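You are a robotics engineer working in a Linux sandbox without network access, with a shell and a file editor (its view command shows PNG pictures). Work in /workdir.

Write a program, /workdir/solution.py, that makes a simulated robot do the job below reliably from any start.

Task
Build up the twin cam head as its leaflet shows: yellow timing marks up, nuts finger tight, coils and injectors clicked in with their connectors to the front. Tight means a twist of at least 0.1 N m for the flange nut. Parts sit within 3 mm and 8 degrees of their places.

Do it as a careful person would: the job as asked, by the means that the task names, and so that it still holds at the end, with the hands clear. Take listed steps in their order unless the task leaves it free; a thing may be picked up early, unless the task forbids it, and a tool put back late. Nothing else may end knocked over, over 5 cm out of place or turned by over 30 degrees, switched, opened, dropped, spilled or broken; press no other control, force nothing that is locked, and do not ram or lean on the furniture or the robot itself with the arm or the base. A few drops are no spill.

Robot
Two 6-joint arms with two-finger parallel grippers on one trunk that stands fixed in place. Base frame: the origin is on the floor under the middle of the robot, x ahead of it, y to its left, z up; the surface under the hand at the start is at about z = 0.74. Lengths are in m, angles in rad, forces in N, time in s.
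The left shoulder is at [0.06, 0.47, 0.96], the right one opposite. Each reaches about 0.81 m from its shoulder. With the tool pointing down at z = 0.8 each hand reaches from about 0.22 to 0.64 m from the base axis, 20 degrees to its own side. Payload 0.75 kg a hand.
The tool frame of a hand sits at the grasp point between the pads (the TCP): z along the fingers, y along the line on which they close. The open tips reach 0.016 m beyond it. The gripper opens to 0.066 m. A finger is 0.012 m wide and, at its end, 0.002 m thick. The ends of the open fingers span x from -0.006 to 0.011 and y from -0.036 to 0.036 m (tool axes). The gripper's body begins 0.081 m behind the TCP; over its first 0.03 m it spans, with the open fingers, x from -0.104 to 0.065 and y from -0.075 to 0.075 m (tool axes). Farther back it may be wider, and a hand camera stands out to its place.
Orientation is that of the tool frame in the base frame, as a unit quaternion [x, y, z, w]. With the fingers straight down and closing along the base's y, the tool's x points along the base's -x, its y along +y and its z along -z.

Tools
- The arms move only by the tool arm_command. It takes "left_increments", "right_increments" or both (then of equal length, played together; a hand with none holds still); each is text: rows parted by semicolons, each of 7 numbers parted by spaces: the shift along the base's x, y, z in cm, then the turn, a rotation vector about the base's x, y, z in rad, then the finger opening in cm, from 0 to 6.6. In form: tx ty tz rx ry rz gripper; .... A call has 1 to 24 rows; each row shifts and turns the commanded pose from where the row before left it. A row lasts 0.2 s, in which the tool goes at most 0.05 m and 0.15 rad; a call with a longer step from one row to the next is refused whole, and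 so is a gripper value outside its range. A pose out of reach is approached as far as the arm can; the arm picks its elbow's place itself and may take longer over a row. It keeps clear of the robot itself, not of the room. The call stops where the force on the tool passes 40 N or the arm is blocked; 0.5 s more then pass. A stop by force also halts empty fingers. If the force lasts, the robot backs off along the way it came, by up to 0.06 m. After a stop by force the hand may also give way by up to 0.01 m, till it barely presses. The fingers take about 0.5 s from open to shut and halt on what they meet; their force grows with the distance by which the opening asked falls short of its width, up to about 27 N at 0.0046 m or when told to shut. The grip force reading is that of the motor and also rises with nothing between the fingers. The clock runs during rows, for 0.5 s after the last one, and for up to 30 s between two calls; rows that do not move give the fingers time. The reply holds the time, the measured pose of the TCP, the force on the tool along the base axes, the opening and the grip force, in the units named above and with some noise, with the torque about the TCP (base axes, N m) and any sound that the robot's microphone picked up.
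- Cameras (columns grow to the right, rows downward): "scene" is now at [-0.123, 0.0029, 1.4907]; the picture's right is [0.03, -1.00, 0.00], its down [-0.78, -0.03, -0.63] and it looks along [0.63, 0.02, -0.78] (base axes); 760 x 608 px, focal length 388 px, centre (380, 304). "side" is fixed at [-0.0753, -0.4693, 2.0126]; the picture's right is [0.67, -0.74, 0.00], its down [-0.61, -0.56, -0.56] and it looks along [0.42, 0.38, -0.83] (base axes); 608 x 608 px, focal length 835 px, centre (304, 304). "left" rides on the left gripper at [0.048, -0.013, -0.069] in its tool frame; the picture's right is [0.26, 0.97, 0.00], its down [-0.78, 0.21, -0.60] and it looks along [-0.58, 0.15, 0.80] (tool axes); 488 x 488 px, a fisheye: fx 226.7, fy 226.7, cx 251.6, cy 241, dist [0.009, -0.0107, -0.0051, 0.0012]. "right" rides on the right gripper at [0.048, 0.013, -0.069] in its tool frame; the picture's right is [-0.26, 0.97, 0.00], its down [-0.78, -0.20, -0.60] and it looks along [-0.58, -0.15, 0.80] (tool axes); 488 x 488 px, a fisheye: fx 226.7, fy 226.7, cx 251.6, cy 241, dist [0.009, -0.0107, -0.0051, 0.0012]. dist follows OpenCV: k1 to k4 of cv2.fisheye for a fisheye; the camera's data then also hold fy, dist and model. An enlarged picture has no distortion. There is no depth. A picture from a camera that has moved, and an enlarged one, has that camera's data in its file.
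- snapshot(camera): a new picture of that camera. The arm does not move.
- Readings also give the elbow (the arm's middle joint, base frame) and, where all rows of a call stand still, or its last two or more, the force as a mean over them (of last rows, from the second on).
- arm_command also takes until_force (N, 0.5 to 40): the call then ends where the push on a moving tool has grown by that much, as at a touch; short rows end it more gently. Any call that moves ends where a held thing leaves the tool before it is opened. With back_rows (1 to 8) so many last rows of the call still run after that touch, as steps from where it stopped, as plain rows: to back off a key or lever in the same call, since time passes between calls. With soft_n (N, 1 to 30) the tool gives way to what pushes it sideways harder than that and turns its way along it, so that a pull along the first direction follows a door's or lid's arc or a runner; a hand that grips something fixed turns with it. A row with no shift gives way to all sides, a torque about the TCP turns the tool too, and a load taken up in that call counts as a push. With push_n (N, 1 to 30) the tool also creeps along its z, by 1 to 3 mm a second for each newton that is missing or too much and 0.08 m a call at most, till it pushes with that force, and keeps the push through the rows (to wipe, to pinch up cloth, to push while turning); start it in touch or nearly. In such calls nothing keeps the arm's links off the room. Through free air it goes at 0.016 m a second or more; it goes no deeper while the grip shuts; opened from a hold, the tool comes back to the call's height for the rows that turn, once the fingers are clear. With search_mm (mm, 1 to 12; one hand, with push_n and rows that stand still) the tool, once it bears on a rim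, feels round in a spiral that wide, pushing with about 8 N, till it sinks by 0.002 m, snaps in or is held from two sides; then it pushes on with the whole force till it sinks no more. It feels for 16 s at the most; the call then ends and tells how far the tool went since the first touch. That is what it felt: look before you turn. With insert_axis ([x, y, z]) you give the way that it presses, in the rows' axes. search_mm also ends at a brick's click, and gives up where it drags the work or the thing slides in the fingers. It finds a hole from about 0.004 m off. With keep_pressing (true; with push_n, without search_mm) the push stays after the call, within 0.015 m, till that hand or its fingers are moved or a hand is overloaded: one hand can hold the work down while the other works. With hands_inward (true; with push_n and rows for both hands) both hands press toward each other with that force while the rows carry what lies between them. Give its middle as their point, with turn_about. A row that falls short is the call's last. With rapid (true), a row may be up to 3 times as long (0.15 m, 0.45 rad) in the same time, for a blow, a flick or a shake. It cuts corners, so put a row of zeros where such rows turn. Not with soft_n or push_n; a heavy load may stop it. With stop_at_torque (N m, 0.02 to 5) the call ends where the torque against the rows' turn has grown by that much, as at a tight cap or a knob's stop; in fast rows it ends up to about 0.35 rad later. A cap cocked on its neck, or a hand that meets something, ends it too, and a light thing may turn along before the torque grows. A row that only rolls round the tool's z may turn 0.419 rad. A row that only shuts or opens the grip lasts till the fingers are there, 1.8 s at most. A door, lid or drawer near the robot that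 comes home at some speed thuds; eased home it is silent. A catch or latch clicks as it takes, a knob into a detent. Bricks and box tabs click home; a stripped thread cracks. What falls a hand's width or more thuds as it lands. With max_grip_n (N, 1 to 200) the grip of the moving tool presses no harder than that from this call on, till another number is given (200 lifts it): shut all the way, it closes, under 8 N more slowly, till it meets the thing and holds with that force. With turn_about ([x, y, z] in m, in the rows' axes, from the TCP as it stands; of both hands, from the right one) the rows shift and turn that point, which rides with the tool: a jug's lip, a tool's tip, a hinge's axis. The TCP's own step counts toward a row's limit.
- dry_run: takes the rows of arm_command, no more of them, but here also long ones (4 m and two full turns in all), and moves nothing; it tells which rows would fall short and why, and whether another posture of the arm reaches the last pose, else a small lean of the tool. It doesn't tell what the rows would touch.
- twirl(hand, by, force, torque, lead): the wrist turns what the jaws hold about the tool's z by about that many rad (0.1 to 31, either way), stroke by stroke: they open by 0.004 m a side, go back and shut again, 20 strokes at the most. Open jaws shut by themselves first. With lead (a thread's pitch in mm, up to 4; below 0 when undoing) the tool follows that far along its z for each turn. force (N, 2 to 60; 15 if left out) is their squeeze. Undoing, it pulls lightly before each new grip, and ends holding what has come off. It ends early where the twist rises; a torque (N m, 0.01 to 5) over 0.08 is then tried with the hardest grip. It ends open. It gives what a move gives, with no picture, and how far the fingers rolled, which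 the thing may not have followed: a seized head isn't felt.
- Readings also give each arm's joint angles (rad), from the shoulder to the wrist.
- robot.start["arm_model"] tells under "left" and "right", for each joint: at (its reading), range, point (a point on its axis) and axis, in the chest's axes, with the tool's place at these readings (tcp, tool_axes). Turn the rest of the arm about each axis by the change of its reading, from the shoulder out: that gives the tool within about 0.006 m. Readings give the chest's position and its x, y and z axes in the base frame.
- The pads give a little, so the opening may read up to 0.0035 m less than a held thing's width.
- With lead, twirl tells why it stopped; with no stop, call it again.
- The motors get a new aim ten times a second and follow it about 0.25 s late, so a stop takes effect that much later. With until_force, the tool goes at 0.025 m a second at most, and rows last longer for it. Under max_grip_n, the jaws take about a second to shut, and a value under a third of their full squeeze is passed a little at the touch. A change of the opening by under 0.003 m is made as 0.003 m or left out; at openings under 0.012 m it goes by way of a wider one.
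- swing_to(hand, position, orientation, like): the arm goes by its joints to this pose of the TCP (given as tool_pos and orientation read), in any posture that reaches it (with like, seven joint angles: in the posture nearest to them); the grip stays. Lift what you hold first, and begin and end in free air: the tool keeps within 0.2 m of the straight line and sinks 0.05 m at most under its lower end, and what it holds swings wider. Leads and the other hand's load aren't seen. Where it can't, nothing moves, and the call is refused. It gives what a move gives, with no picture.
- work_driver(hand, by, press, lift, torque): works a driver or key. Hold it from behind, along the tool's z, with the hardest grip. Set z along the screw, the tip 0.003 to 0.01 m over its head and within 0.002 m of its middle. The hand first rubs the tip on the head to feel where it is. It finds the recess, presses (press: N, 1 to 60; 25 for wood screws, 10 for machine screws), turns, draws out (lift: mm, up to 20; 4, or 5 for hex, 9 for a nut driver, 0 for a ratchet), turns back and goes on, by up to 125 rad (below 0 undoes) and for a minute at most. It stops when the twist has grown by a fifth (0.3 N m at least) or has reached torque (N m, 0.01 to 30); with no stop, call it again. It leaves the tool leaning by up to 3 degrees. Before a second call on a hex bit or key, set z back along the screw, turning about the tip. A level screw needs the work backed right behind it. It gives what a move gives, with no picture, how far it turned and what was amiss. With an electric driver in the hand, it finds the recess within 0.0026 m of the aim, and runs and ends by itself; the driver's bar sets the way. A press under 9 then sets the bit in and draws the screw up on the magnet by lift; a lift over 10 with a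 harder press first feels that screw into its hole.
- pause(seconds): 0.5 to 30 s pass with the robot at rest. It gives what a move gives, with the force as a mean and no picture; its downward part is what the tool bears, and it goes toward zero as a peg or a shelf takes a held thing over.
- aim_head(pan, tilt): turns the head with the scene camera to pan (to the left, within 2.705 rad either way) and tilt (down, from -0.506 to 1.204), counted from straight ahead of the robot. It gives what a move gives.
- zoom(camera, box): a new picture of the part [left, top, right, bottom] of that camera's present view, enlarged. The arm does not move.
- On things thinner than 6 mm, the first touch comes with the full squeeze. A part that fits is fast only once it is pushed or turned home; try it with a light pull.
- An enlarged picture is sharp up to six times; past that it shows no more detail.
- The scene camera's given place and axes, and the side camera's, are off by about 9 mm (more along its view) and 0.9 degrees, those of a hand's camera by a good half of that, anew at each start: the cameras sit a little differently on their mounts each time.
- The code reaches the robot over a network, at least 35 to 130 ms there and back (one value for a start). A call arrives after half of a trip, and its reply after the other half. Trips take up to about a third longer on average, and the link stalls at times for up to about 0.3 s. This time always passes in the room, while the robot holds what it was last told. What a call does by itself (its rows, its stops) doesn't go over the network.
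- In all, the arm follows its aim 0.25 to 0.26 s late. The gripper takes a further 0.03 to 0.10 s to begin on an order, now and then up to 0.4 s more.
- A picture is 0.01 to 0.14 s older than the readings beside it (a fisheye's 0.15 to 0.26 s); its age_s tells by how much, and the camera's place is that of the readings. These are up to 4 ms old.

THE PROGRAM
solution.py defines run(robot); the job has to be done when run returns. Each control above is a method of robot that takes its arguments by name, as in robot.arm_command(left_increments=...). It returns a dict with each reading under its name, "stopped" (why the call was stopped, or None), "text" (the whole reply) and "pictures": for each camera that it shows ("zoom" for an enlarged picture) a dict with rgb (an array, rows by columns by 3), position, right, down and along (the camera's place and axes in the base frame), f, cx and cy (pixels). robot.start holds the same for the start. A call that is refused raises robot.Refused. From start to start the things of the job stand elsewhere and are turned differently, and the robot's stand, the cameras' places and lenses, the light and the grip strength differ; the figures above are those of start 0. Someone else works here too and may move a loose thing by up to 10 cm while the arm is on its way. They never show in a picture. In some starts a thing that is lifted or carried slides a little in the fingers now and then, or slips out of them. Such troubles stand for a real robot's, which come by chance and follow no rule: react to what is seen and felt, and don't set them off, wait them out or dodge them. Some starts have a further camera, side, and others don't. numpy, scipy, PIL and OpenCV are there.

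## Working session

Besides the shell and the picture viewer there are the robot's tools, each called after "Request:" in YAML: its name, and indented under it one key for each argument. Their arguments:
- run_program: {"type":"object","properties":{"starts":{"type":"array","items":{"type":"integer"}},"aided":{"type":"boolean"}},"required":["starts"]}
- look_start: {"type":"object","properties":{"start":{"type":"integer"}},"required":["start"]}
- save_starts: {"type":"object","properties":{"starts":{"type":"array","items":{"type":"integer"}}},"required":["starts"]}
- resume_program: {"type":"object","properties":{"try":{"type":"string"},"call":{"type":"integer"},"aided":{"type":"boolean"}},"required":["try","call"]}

Start 0 reads:
t: 0.0
left_tool_pos: [0.2709, 0.7635, 1.0389]
left_orientation: [-0.002, 1.0, -0.003, -0.003]
left_force: [0.1, 0.0, -0.7]
left_ft_torque: [0.03, 0.04, -0.01]
left_gripper_width: 0.066
left_grip_force: 0.1
left_joint angles: [-0.946, 0.014, 0.0, 1.625, -0.003, 1.511, -0.942]
left_elbow: [0.0969, 0.5219, 1.259]
right_tool_pos: [0.337, -0.1022, 1.0093]
right_orientation: [-0.003, 1.0, -0.01, -0.008]
right_force: [-0.5, -0.1, 0.0]
right_ft_torque: [0.0, 0.0, -0.01]
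right_gripper_width: 0.066
right_grip_force: 0.0
right_joint angles: [0.925, 0.377, 0.0, 1.22, 0.002, 1.569, 0.918]
right_elbow: [0.1599, -0.338, 1.217]
chest position: [0.0001, 0.0, 0.9601]
chest axes: [[1.0, 0.0, 0.0], [0.0, 1.0, 0.0], [0.0, 0.0, 1.0]]
head pan, tilt: [0.035, 0.892]
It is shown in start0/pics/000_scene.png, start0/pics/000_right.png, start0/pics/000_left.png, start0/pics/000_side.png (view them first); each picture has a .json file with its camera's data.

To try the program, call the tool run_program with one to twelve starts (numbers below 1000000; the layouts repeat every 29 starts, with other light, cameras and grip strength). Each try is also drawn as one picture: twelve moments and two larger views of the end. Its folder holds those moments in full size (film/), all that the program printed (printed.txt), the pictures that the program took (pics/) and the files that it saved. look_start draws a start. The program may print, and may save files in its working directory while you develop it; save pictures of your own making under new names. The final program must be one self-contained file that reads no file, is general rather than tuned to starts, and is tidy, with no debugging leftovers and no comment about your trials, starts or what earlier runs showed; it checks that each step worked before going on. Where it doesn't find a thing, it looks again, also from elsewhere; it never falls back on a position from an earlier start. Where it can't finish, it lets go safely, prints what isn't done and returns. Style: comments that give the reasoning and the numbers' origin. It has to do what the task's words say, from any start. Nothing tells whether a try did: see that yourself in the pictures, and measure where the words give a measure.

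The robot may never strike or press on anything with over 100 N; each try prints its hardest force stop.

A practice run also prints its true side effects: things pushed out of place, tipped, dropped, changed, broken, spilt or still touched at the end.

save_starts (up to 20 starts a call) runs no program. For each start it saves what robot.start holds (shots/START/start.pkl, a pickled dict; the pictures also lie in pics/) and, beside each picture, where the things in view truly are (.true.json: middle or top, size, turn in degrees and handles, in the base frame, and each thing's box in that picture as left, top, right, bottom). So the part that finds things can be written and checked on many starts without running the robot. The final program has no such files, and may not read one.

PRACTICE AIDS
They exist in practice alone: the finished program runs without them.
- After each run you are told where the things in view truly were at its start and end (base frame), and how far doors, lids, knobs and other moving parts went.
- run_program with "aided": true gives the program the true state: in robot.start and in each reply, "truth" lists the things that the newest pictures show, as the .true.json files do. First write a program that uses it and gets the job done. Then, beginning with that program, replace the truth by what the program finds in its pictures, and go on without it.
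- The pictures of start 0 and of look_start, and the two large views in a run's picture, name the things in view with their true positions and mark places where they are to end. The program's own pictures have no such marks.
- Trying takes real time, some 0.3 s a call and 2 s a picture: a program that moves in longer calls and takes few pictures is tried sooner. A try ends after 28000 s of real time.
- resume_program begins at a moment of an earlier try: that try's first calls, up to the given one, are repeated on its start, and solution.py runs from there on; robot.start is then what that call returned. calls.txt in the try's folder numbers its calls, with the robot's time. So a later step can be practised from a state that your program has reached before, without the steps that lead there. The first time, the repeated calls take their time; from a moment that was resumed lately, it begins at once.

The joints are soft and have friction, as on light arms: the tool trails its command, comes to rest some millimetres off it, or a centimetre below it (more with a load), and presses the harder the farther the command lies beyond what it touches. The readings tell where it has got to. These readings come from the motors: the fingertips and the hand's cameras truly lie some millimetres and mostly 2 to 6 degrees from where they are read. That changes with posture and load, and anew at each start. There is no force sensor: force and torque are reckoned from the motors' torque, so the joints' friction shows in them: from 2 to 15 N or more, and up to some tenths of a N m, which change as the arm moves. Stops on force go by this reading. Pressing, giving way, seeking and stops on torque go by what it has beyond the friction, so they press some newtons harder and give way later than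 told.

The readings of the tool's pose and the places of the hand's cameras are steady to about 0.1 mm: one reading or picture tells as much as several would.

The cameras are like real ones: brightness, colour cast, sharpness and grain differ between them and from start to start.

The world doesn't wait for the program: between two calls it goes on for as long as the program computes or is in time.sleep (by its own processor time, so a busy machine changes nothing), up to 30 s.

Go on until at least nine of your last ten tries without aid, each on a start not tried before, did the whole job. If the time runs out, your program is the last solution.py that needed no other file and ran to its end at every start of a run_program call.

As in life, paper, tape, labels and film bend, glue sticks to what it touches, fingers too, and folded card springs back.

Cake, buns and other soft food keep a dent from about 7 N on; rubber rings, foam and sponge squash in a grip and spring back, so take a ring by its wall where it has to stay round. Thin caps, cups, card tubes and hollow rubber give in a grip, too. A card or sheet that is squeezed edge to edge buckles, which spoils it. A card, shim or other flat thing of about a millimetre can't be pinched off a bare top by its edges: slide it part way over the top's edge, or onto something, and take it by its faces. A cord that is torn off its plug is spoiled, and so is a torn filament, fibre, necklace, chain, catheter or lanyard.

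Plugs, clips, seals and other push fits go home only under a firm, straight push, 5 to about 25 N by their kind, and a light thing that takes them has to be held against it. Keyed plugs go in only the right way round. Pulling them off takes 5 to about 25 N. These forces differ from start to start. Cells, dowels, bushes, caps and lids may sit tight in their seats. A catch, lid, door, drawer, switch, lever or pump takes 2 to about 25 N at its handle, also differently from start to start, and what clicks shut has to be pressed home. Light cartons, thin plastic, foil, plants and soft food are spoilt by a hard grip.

```bash
cd /workdir; ls -laR . | head -50; nproc; free -g; python3 -c "import cv2, numpy, scipy; print(cv2.__version__, numpy.__version__, scipy.__version__)"; for f in start0/pics/*.json; do echo $f; cat $f; echo; done
```

```text
.:
total 16
drwxr-xr-x  4 agent agent 4096 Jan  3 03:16 .
drwxr-xr-x 22 root  root  4096 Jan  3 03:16 ..
drwxr-xr-x  2 agent agent 4096 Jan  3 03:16 pics
drwxr-xr-x  3 agent agent 4096 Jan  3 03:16 start0

./pics:
total 8
drwxr-xr-x 2 agent agent 4096 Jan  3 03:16 .
drwxr-xr-x 4 agent agent 4096 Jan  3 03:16 ..

./start0:
total 12
drwxr-xr-x 3 agent agent 4096 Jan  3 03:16 .
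drwxr-xr-x 4 agent agent 4096 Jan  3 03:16 ..
drwxr-xr-x 2 agent agent 4096 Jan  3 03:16 pics

./start0/pics:
total 1896
drwxr-xr-x 2 agent agent   4096 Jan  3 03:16 .
drwxr-xr-x 3 agent agent   4096 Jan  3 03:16 ..
-rw-r--r-- 1 agent agent    275 Jan  1  1970 000_left.json
-rw-r--r-- 1 agent agent 300195 Jan  1  1970 000_left.png
-rw-r--r-- 1 agent agent    275 Jan  1  1970 000_right.json
-rw-r--r-- 1 agent agent 291864 Jan  1  1970 000_right.png
-rw-r--r-- 1 agent agent    198 Jan  1  1970 000_scene.json
-rw-r--r-- 1 agent agent 695327 Jan  1  1970 000_scene.png
-rw-r--r-- 1 agent agent    200 Jan  1  1970 000_side.json
-rw-r--r-- 1 agent agent 622419 Jan  1  1970 000_side.png
2
               total        used        free      shared  buff/cache   available
Mem:               3           0           3           0           0           3
Swap:              0           0           0
4.12.0 2.3.5 1.16.1
start0/pics/000_left.json
{"position": [0.2244, 0.7507, 1.1094], "right": [-0.2594, 0.9657, -0.0038], "down": [0.7785, 0.2115, 0.5909], "along": [0.5715, 0.1503, -0.8067], "f": 226.7, "cx": 251.6, "cy": 241.0, "fy": 226.7, "dist": [0.009, -0.0107, -0.0051, 0.0012], "model": "fisheye", "age_s": 0.221}
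start0/pics/000_right.json
{"position": [0.2892, -0.0883, 1.0788], "right": [0.2499, 0.968, -0.0231], "down": [0.7859, -0.1888, 0.5888], "along": [0.5655, -0.1653, -0.8079], "f": 226.7, "cx": 251.6, "cy": 241.0, "fy": 226.7, "dist": [0.009, -0.0107, -0.0051, 0.0012], "model": "fisheye", "age_s": 0.19}
start0/pics/000_scene.json
{"position": [-0.123, 0.0029, 1.4907], "right": [0.0344, -0.9994, 0.0], "down": [-0.7774, -0.0267, -0.6284], "along": [0.6281, 0.0216, -0.7779], "f": 388.2, "cx": 380.0, "cy": 304.0, "age_s": 0.016}
start0/pics/000_side.json
{"position": [-0.0753, -0.4693, 2.0126], "right": [0.6717, -0.7409, 0.0], "down": [-0.6129, -0.5556, -0.5619], "along": [0.4162, 0.3774, -0.8272], "f": 834.8, "cx": 304.0, "cy": 304.0, "age_s": 0.029}
```

View /workdir/start0/pics/000_scene.png

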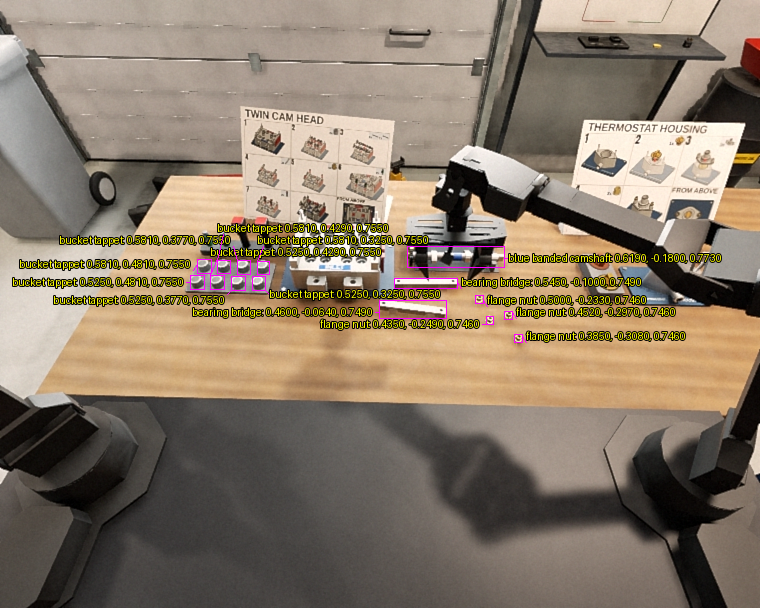

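View /workdir/start0/pics/000_right.png

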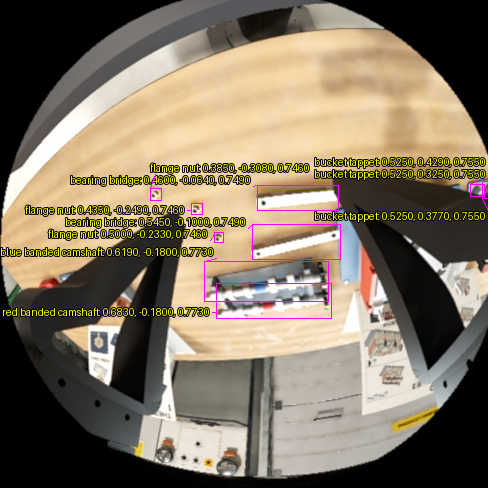

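View /workdir/start0/pics/000_left.png

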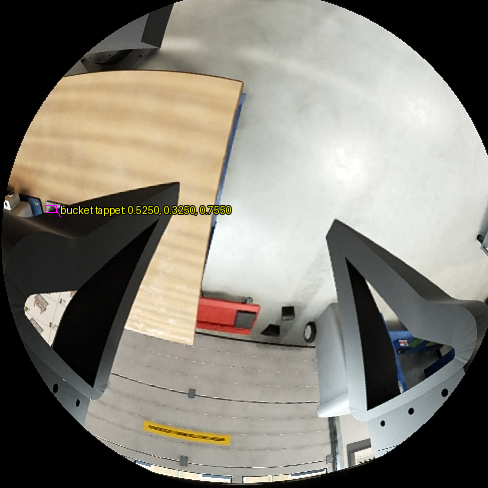

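View /workdir/start0/pics/000_side.png

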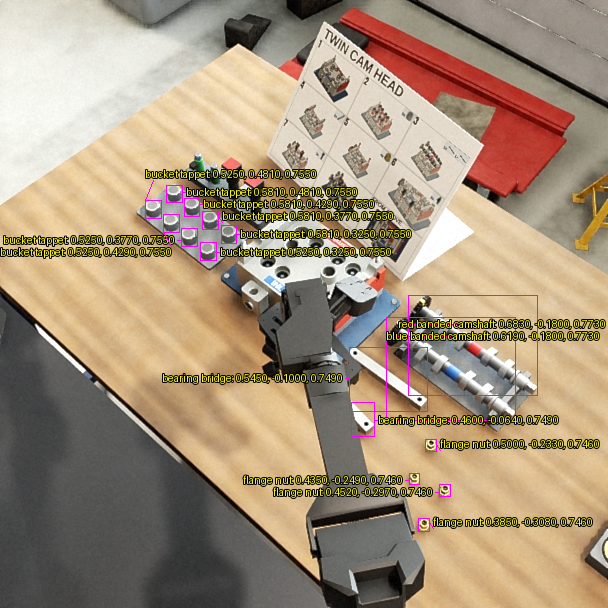

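```bash
cd /workdir; cat > solution.py <<'EOF'
import numpy as np, pickle
from PIL import Image
def run(robot):
    s = robot.start
    print({k: (v if k not in ('pictures',) else list(v)) for k, v in s.items()})
    print(dir(robot))
    r = robot.zoom(camera='scene', box=[235, 100, 400, 232])
    print(r['text'])
    for i,b in enumerate([[240,115,320,179],[290,115,370,179],[320,120,400,184],[240,150,320,214],[290,150,370,214],[320,150,400,214],[240,175,320,239],[320,175,400,239]]):
        r = robot.zoom(camera='scene', box=b)
    r = robot.zoom(camera='scene', box=[180, 200, 290, 300])
    r = robot.zoom(camera='scene', box=[275, 200, 405, 304])
    r = robot.zoom(camera='side', box=[260, 15, 490, 290])
    r = robot.zoom(camera='side', box=[130, 140, 270, 280])
    r = robot.zoom(camera='side', box=[220, 200, 400, 380])
    r = robot.zoom(camera='side', box=[380, 280, 550, 450])
EOF
```

```text
(no output)
```

Request:
run_program:
  starts: [0]
  aided: true

```text
start 0: the program ran to its end; ended at 2 s after 15 calls; force stops 0; side effects: none; picture: runs/001_start0/film.png
truly, at the start (base frame, m): bucket tappet middle [0.525, 0.325, 0.755], turned -90.0 degrees; bucket tappet middle [0.525, 0.377, 0.755], turned -90.0 degrees; bucket tappet middle [0.525, 0.429, 0.755], turned -90.0 degrees; bucket tappet middle [0.525, 0.481, 0.755], turned -90.0 degrees; bucket tappet middle [0.581, 0.325, 0.755], turned -90.0 degrees; bucket tappet middle [0.581, 0.377, 0.755], turned -90.0 degrees; bucket tappet middle [0.581, 0.429, 0.755], turned -90.0 degrees; bucket tappet middle [0.581, 0.481, 0.755], turned -90.0 degrees; blue banded camshaft middle [0.619, -0.18, 0.773], turned -90.0 degrees; red banded camshaft middle [0.683, -0.18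, 0.773], turned -90.0 degrees; bearing bridge middle [0.46, -0.064, 0.749], turned -8.0 degrees; bearing bridge middle [0.545, -0.1, 0.749], turned 2.0 degrees; flange nut middle [0.435, -0.249, 0.746], turned -79.0 degrees; flange nut middle [0.452, -0.297, 0.746], turned -50.0 degrees; flange nut middle [0.5, -0.233, 0.746], turned -56.0 degrees; flange nut middle [0.385, -0.308, 0.746], turned -127.0 degrees
truly, at the end (base frame, m): bucket tappet middle [0.525, 0.325, 0.755], turned -90.0 degrees; bucket tappet middle [0.525, 0.377, 0.755], turned -90.0 degrees; bucket tappet middle [0.525, 0.429, 0.755], turned -90.0 degrees; bucket tappet middle [0.525, 0.481, 0.755], turned -90.0 degrees; bucket tappet middle [0.581, 0.325, 0.755], turned -90.0 degrees; bucket tappet middle [0.581, 0.377, 0.755], turned -90.0 degrees; bucket tappet middle [0.581, 0.429, 0.755], turned -90.0 degrees; bucket tappet middle [0.581, 0.481, 0.755], turned -90.0 degrees; blue banded camshaft middle [0.619, -0.18, 0.773], turned -90.0 degrees; red banded camshaft middle [0.683, -0.18, 0.773], turned -90.0 degrees; bearing bridge middle [0.46, -0.064, 0.749], turned -8.0 degrees; bearing bridge middle [0.545, -0.1, 0.749], turned 2.0 degrees; flange nut middle [0.435, -0.249, 0.746], turned -79.0 degrees; flange nut middle [0.452, -0.297, 0.746], turned -50.0 degrees; flange nut middle [0.5, -0.233, 0.746], turned -56.0 degrees; flange nut middle [0.385, -0.308, 0.746], turned -127.0 degrees
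6], 'size': [0.017, 0.017, 0.013], 'yaw': -50.0, 'tilt': 0, 'foot_top_z': [0.74, 0.753]}, {'name': 'flange nut', 'centre': [0.5, -0.233, 0.746], 'size': [0.017, 0.017, 0.013], 'yaw': -56.0, 'tilt': 0, 'foot_top_z': [0.74, 0.753]}, {'name': 'flange nut', 'centre': [0.385, -0.308, 0.746], 'size': [0.017, 0.017, 0.013], 'yaw': -127.0, 'tilt': 0, 'foot_top_z': [0.74, 0.753]}], 'pictures': ['scene', 'right', 'left', 'side'], 'arm_model': {'left': {'at': [-0.94579, 0.01414, 0.0, 1.62455, -0.00297, 1.51111, -0.94318], 'range': [[-3.05433, 3.05433], [-1.81514, 1.22173], [0.0, 0.0], [0.03491, 3.10669], [-3.05433, 3.05433], [-1.8326, 2.19911], [-3.05433, 3.05433]], 'point': [[0.06, 0.47, -0.0481], [0.06, 0.47, 0.0], [0.06, 0.47, 0.0], [0.0973, 0.5217, 0.2991], [0.2141, 0.6836, 0.2855], [0.2725, 0.7645, 0.2787], [0.2717, 0.7639, 0.174]], 'axis': [[0.0, 0.0, -1.0], [-0.811, 0.5851, 0.0], [0.0, 0.0, 0.0], [-0.811, 0.5851, 0.0], [-0.5838, -0.8091, 0.068], [-0.8108, 0.5853, 0.0029], [0.0073, 0.0051, 1.0]], 'slides': [False, False, False, False, False, False, False], 'tcp': [0.2711, 0.7634, 0.079], 'tool_axes': [[-1.0, -0.0032, 0.0065], [-0.0032, 1.0, -0.0051], [-0.0065, -0.0051, -1.0]]}, 'right': {'at': [0.92468, 0.37664, 0.0, 1.22068, 0.0014, 1.56975, 0.91787], 'range': [[-3.05433, 3.05433], [-1.81514, 1.22173], [0.0, 0.0], [0.03491, 3.10669], [-3.05433, 3.05433], [-1.8326, 2.19911], [-3.05433, 3.05433]], 'point': [[0.06, -0.47, -0.048], [0.06, -0.47, 0.0], [0.06, -0.47, 0.0], [0.1598, -0.3377, 0.2571], [0.2801, -0.1781, 0.2518], [0.3403, -0.0982, 0.2491], [0.3386, -0.1003, 0.1444]], 'axis': [[0.0, 0.0, 1.0], [-0.7985, 0.6021, 0.0], [0.0, 0.0, 0.0], [-0.7985, 0.6021, 0.0], [0.6018, 0.7982, -0.0265], [-0.7984, 0.6021, 0.0014], [-0.0164, -0.0195, -0.9997]], 'slides': [False, False, False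, False, False, False, False], 'tcp': [0.3371, -0.1021, 0.0494], 'tool_axes': [[-0.9999, -0.0059, 0.0158], [-0.0062, 0.9998, -0.0194], [-0.0156, -0.0195, -0.9997]]}}}
['Refused', '__class__', '__copy__', '__deepcopy__', '__delattr__', '__dict__', '__dir__', '__doc__', '__eq__', '__firstlineno__', '__format__', '__ge__', '__getattr__', '__getattribute__', '__getstate__', '__gt__', '__hash__', '__init__', '__init_subclass__', '__le__', '__lt__', '__module__', '__ne__', '__new__', '__reduce__', '__reduce_ex__', '__repr__', '__setattr__', '__sizeof__', '__static_attributes__', '__str__', '__subclasshook__', '__weakref__', '_answer', '_n', 'start']
4.61 times; it has an f, cx and cy of its own
```

Request:
save_starts:
  starts: [0,1,2,3,4,5,6,7,8,9,10,11,12,13,14]

```text
shots/0: start.pkl, pics/000_scene.true.json, pics/000_right.true.json, pics/000_left.true.json, pics/000_side.true.json
shots/1: start.pkl, pics/000_scene.true.json, pics/000_right.true.json, pics/000_left.true.json, pics/000_side.true.json
shots/2: start.pkl, pics/000_scene.true.json, pics/000_right.true.json, pics/000_left.true.json, pics/000_side.true.json
shots/3: start.pkl, pics/000_scene.true.json, pics/000_right.true.json, pics/000_left.true.json, pics/000_side.true.json
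shots/4: start.pkl, pics/000_scene.true.json, pics/000_right.true.json, pics/000_left.true.json, pics/000_side.true.json
shots/5: start.pkl, pics/000_scene.true.json, pics/000_right.true.json, pics/000_left.true.json, pics/000_side.true.json
shots/6: start.pkl, pics/000_scene.true.json, pics/000_right.true.json, pics/000_left.true.json, pics/000_side.true.json
shots/7: start.pkl, pics/000_scene.true.json, pics/000_right.true.json, pics/000_left.true.json, pics/000_side.true.json
shots/8: start.pkl, pics/000_scene.true.json, pics/000_right.true.json, pics/000_left.true.json, pics/000_side.true.json
shots/9: start.pkl, pics/000_scene.true.json, pics/000_right.true.json, pics/000_left.true.json, pics/000_side.true.json
shots/10: start.pkl, pics/000_scene.true.json, pics/000_right.true.json, pics/000_left.true.json, pics/000_side.true.json
shots/11: start.pkl, pics/000_scene.true.json, pics/000_right.true.json, pics/000_left.true.json, pics/000_side.true.json
shots/12: start.pkl, pics/000_scene.true.json, pics/000_right.true.json, pics/000_left.true.json, pics/000_side.true.json
shots/13: start.pkl, pics/000_scene.true.json, pics/000_right.true.json, pics/000_left.true.json, pics/000_side.true.json
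shots/14: start.pkl, pics/000_scene.true.json, pics/000_right.true.json, pics/000_left.true.json, pics/000_side.true.json
```

```bash
cd /workdir; ls -R runs/001_start0 | head -70; cat runs/001_start0/printed.txt | cut -c1-3000; cat runs/001_start0/calls.txt; cat shots/0/pics/000_scene.true.json | head -c 1500
```

```text
runs/001_start0:
calls.txt
film
film.png
pics
printed.txt
solution.py

runs/001_start0/film:
00_0s.png
01_0s.png
02_0s.png
03_0s.png
04_0s.png
05_0s.png
06_2s.png
07_2s.png
08_2s.png
09_2s.png
10_2s.png
11_2s.png

runs/001_start0/pics:
000_left.json
000_left.png
000_right.json
000_right.png
000_scene.json
000_scene.png
000_side.json
000_side.png
001_zoom.json
001_zoom.png
002_zoom.json
002_zoom.png
003_zoom.json
003_zoom.png
004_zoom.json
004_zoom.png
005_zoom.json
005_zoom.png
006_zoom.json
006_zoom.png
007_zoom.json
007_zoom.png
008_zoom.json
008_zoom.png
009_zoom.json
009_zoom.png
010_zoom.json
010_zoom.png
011_zoom.json
011_zoom.png
012_zoom.json
012_zoom.png
013_zoom.json
013_zoom.png
014_zoom.json
014_zoom.png
015_zoom.json
015_zoom.png
{'stopped': None, 'text': 't: 0.0\nleft_tool_pos: [0.2709, 0.7635, 1.0389]\nleft_orientation: [-0.002, 1.0, -0.003, -0.003]\nleft_force: [0.1, 0.0, -0.7]\nleft_ft_torque: [0.03, 0.04, -0.01]\nleft_gripper_width: 0.066\nleft_grip_force: 0.1\nleft_joint angles: [-0.946, 0.014, 0.0, 1.625, -0.003, 1.511, -0.942]\nleft_elbow: [0.0969, 0.5219, 1.259]\nright_tool_pos: [0.337, -0.1022, 1.0093]\nright_orientation: [-0.003, 1.0, -0.01, -0.008]\nright_force: [-0.5, -0.1, 0.0]\nright_ft_torque: [0.0, 0.0, -0.01]\nright_gripper_width: 0.066\nright_grip_force: 0.0\nright_joint angles: [0.925, 0.377, 0.0, 1.22, 0.002, 1.569, 0.918]\nright_elbow: [0.1599, -0.338, 1.217]\nchest position: [0.0001, 0.0, 0.9601]\nchest axes: [[1.0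, 0.0, 0.0], [0.0, 1.0, 0.0], [0.0, 0.0, 1.0]]\nhead pan, tilt: [0.035, 0.892]', 't': 0.0, 'left_tool_pos': [0.2709, 0.7635, 1.0389], 'left_orientation': [-0.002, 1.0, -0.003, -0.003], 'left_force': [0.1, 0.0, -0.7], 'left_ft_torque': [0.03, 0.04, -0.01], 'left_gripper_width': 0.066, 'left_grip_force': 0.1, 'left_joint angles': [-0.946, 0.014, 0.0, 1.625, -0.003, 1.511, -0.942], 'left_elbow': [0.0969, 0.5219, 1.259], 'right_tool_pos': [0.337, -0.1022, 1.0093], 'right_orientation': [-0.003, 1.0, -0.01, -0.008], 'right_force': [-0.5, -0.1, 0.0], 'right_ft_torque': [0.0, 0.0, -0.01], 'right_gripper_width': 0.066, 'right_grip_force': 0.0, 'right_joint angles': [0.925, 0.377, 0.0, 1.22, 0.002, 1.569, 0.918], 'right_elbow': [0.1599, -0.338, 1.217], 'chest position': [0.0001, 0.0, 0.9601], 'chest axes': [[1.0, 0.0, 0.0], [0.0, 1.0, 0.0], [0.0, 0.0, 1.0]], 'head pan, tilt': [0.035, 0.892], 'truth': [{'name': 'bucket tappet', 'centre': [0.525, 0.325, 0.755], 'size': [0.027, 0.027, 0.024], 'yaw': -90.0, 'tilt': 0, 'foot_top_z': [0.743, 0.767]}, {'name': 'bucket tappet', 'centre': [0.525, 0.377, 0.755], 'size': [0.027, 0.027, 0.024], 'yaw': -90.0, 'tilt': 0, 'foot_top_z': [0.743, 0.767]}, {'name': 'bucket tappet', 'centre': [0.525, 0.429, 0.755], 'size': [0.027, 0.027, 0.024], 'yaw': -90.0, 'tilt': 0, 'foot_top_z': [0.743, 0.767]}, {'name': 'bucket tappet', 'centre': [0.525, 0.481, 0.755], 'size': [0.027, 0.027, 0.024], 'yaw': -90.0, 'tilt': 0, 'foot_top_z': [0.743, 0.767]}, {'name': 'bucket tappet', 'centre': [0.581, 0.325, 0.755], 'size': [0.027, 0.027, 0.024], 'yaw': -90.0, 'tilt': 0, 'foot_top_z': [0.743, 0.767]}, {'name': 'bucket tappet', 'centre': [0.581, 0.377, 0.755], 'size': [0.027, 0.027, 0.024], 'yaw': -90.0, 'tilt': 0, 'foot_top_z': [0.743, 0.767]}, {'name': 'bucket tappet',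 'centre': [0.581, 0.429, 0.755], 'size': [0.027, 0.027, 0.024], 'yaw': -90.0, 'tilt': 0, 'foot_top_z': [0.743, 0.767]}, {'name': 'bucket tappet', 'centre': [0.581, 0.481, 0.755], 'size': [0.027, 0.027, 0.024], 'yaw': -90.0, 'tilt': 0, 'foot_top_z': [0.743, 0.767]}, {'name': 'blue banded camshaft', 'centre': [0.619, -0.18, 0.773], 'size': [0.254, 0.057, 0.057], 'yaw': -90.0, 'tilt': 0, 'foot_top_z': [0.745, 0.802]}, {'name': 'red banded camshaft', 'centre': [0.683, -0.
['Refused', '__class__', '__copy__', '__deepcopy__', '__delattr__', '__dict__', '__dir__', '__doc__', '__eq__', '__firstlineno__', '__format__', '__ge__', '__getattr__', '__getattribute__', '__getstate__', '__gt__', '__hash__', '__init__', '__init_subclass__', '__le__', '__lt__', '__module__', '__ne__', '__new__', '__reduce__', '__reduce_ex__', '__repr__', '__setattr__', '__sizeof__', '__static_attributes__', '__str__', '__subclasshook__', '__weakref__', '_answer', '_n', 'start']
4.61 times; it has an f, cx and cy of its own
1 0.1 s zoom
2 0.2 s zoom
3 0.4 s zoom
4 0.5 s zoom
5 0.6 s zoom
6 0.7 s zoom
7 0.8 s zoom
8 1.0 s zoom
9 1.1 s zoom
10 1.2 s zoom
11 1.4 s zoom
12 1.5 s zoom
13 1.6 s zoom
14 1.7 s zoom
15 1.9 s zoom
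{"time_s": 0.0, "things": [{"name": "bucket tappet", "centre": [0.525, 0.325, 0.755], "size": [0.027, 0.027, 0.024], "yaw": -90.0, "tilt": 0, "foot_top_z": [0.743, 0.767], "box": [252, 276, 265, 290]}, {"name": "bucket tappet", "centre": [0.525, 0.377, 0.755], "size": [0.027, 0.027, 0.024], "yaw": -90.0, "tilt": 0, "foot_top_z": [0.743, 0.767], "box": [231, 276, 245, 290]}, {"name": "bucket tappet", "centre": [0.525, 0.429, 0.755], "size": [0.027, 0.027, 0.024], "yaw": -90.0, "tilt": 0, "foot_top_z": [0.743, 0.767], "box": [210, 275, 224, 289]}, {"name": "bucket tappet", "centre": [0.525, 0.481, 0.755], "size": [0.027, 0.027, 0.024], "yaw": -90.0, "tilt": 0, "foot_top_z": [0.743, 0.767], "box": [190, 275, 204, 289]}, {"name": "bucket tappet", "centre": [0.581, 0.325, 0.755], "size": [0.027, 0.027, 0.024], "yaw": -90.0, "tilt": 0, "foot_top_z": [0.743, 0.767], "box": [257, 261, 269, 274]}, {"name": "bucket tappet", "centre": [0.581, 0.377, 0.755], "size": [0.027, 0.027, 0.024], "yaw": -90.0, "tilt": 0, "foot_top_z": [0.743, 0.767], "box": [237, 260, 250, 274]}, {"name": "bucket tappet", "centre": [0.581, 0.429, 0.755], "size": [0.027, 0.027, 0.024], "yaw": -90.0, "tilt": 0, "foot_top_z": [0.743, 0.767], "box": [217, 260, 230, 273]}, {"name": "bucket tappet", "centre": [0.581, 0.481, 0.755], "size": [0.027, 0.027, 0.024], "yaw": -90.0, "tilt": 0, "foot_top_z": [0.743, 0.767], "box": [197, 259, 211, 273]}, {"name": "blue banded camshaft", "centre": [0.619, -0.18, 0.773], "size":
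```

View /workdir/runs/001_start0/pics/001_zoom.png

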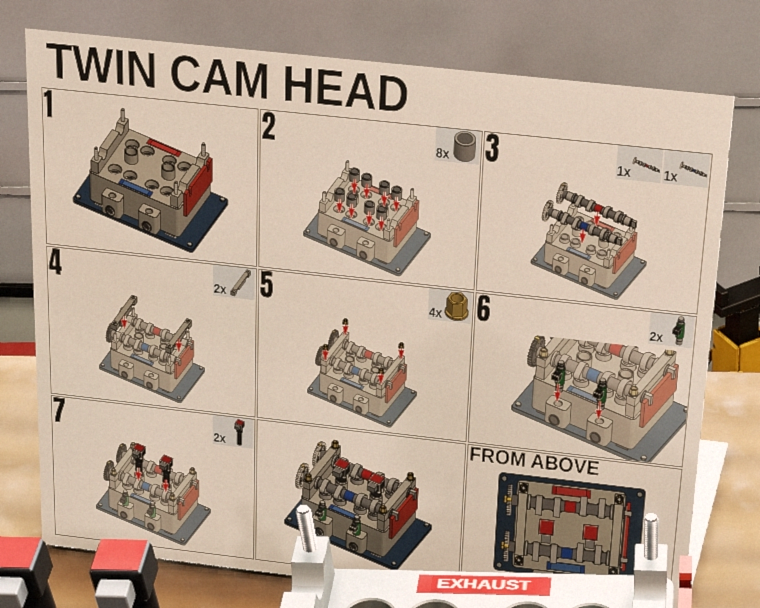

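View /workdir/runs/001_start0/pics/012_zoom.png

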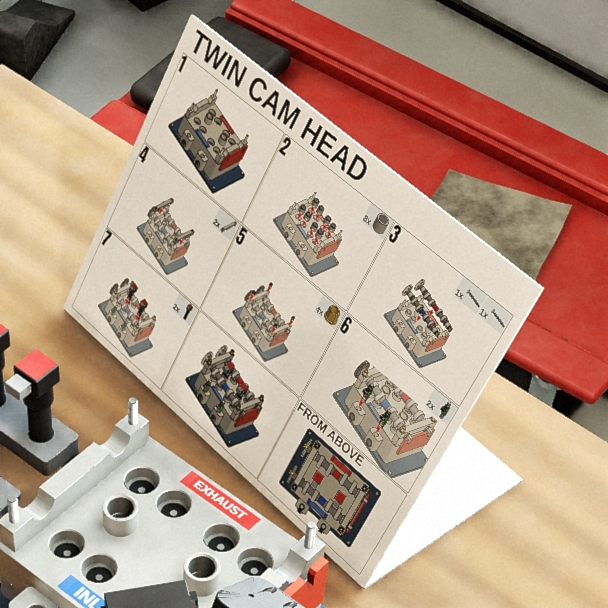

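View /workdir/runs/001_start0/pics/010_zoom.png

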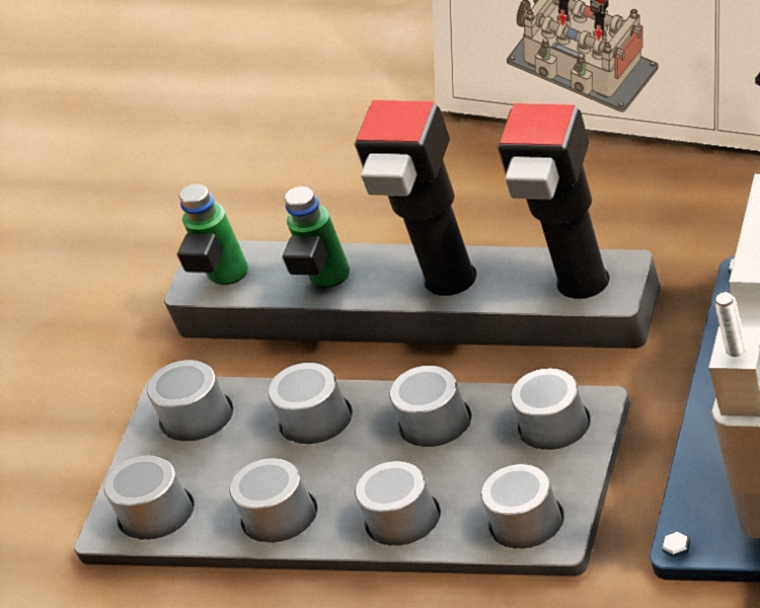

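View /workdir/runs/001_start0/pics/011_zoom.png

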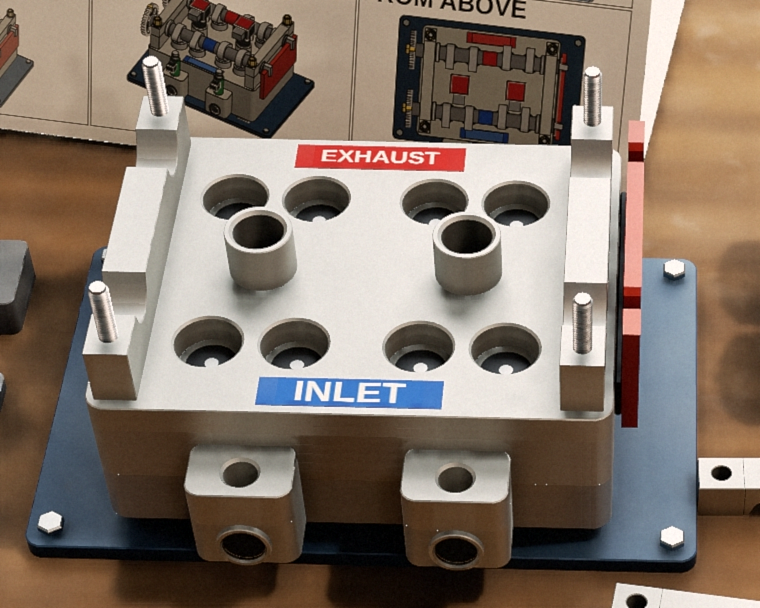

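```bash
cd /workdir; mkdir -p tmp; cat > montage.py <<'EOF'
import sys
from PIL import Image, ImageDraw
def montage(files, out, cols=2, size=None, labels=True):
    ims=[Image.open(f).convert('RGB') if isinstance(f,str) else Image.fromarray(f) for f in files]
    if size: ims=[i.resize((size, int(i.height*size/i.width)), Image.LANCZOS) for i in ims]
    w=max(i.width for i in ims); h=max(i.height for i in ims)
    rows=(len(ims)+cols-1)//cols
    M=Image.new('RGB',(w*cols,h*rows))
    for k,i in enumerate(ims):
        M.paste(i,((k%cols)*w,(k//cols)*h))
        if labels and isinstance(files[k],str):
            ImageDraw.Draw(M).text(((k%cols)*w+3,(k//cols)*h+3),'/'.join(files[k].split('/')[-3:]),fill=(255,255,0))
    M.save(out)
if __name__=='__main__':
    montage(sys.argv[4:], sys.argv[1], int(sys.argv[2]), int(sys.argv[3]) or None)
EOF
python3 montage.py tmp/a.png 2 0 runs/001_start0/pics/00{3,4,6,7}_zoom.png; python3 montage.py tmp/b.png 2 0 runs/001_start0/pics/00{8,9}_zoom.png runs/001_start0/pics/01{3,5}_zoom.png; python3 montage.py tmp/c.png 3 600 shots/{1,2,3,4,5,6,7,8,9}/pics/000_scene.png
```

```text
(no output)
```

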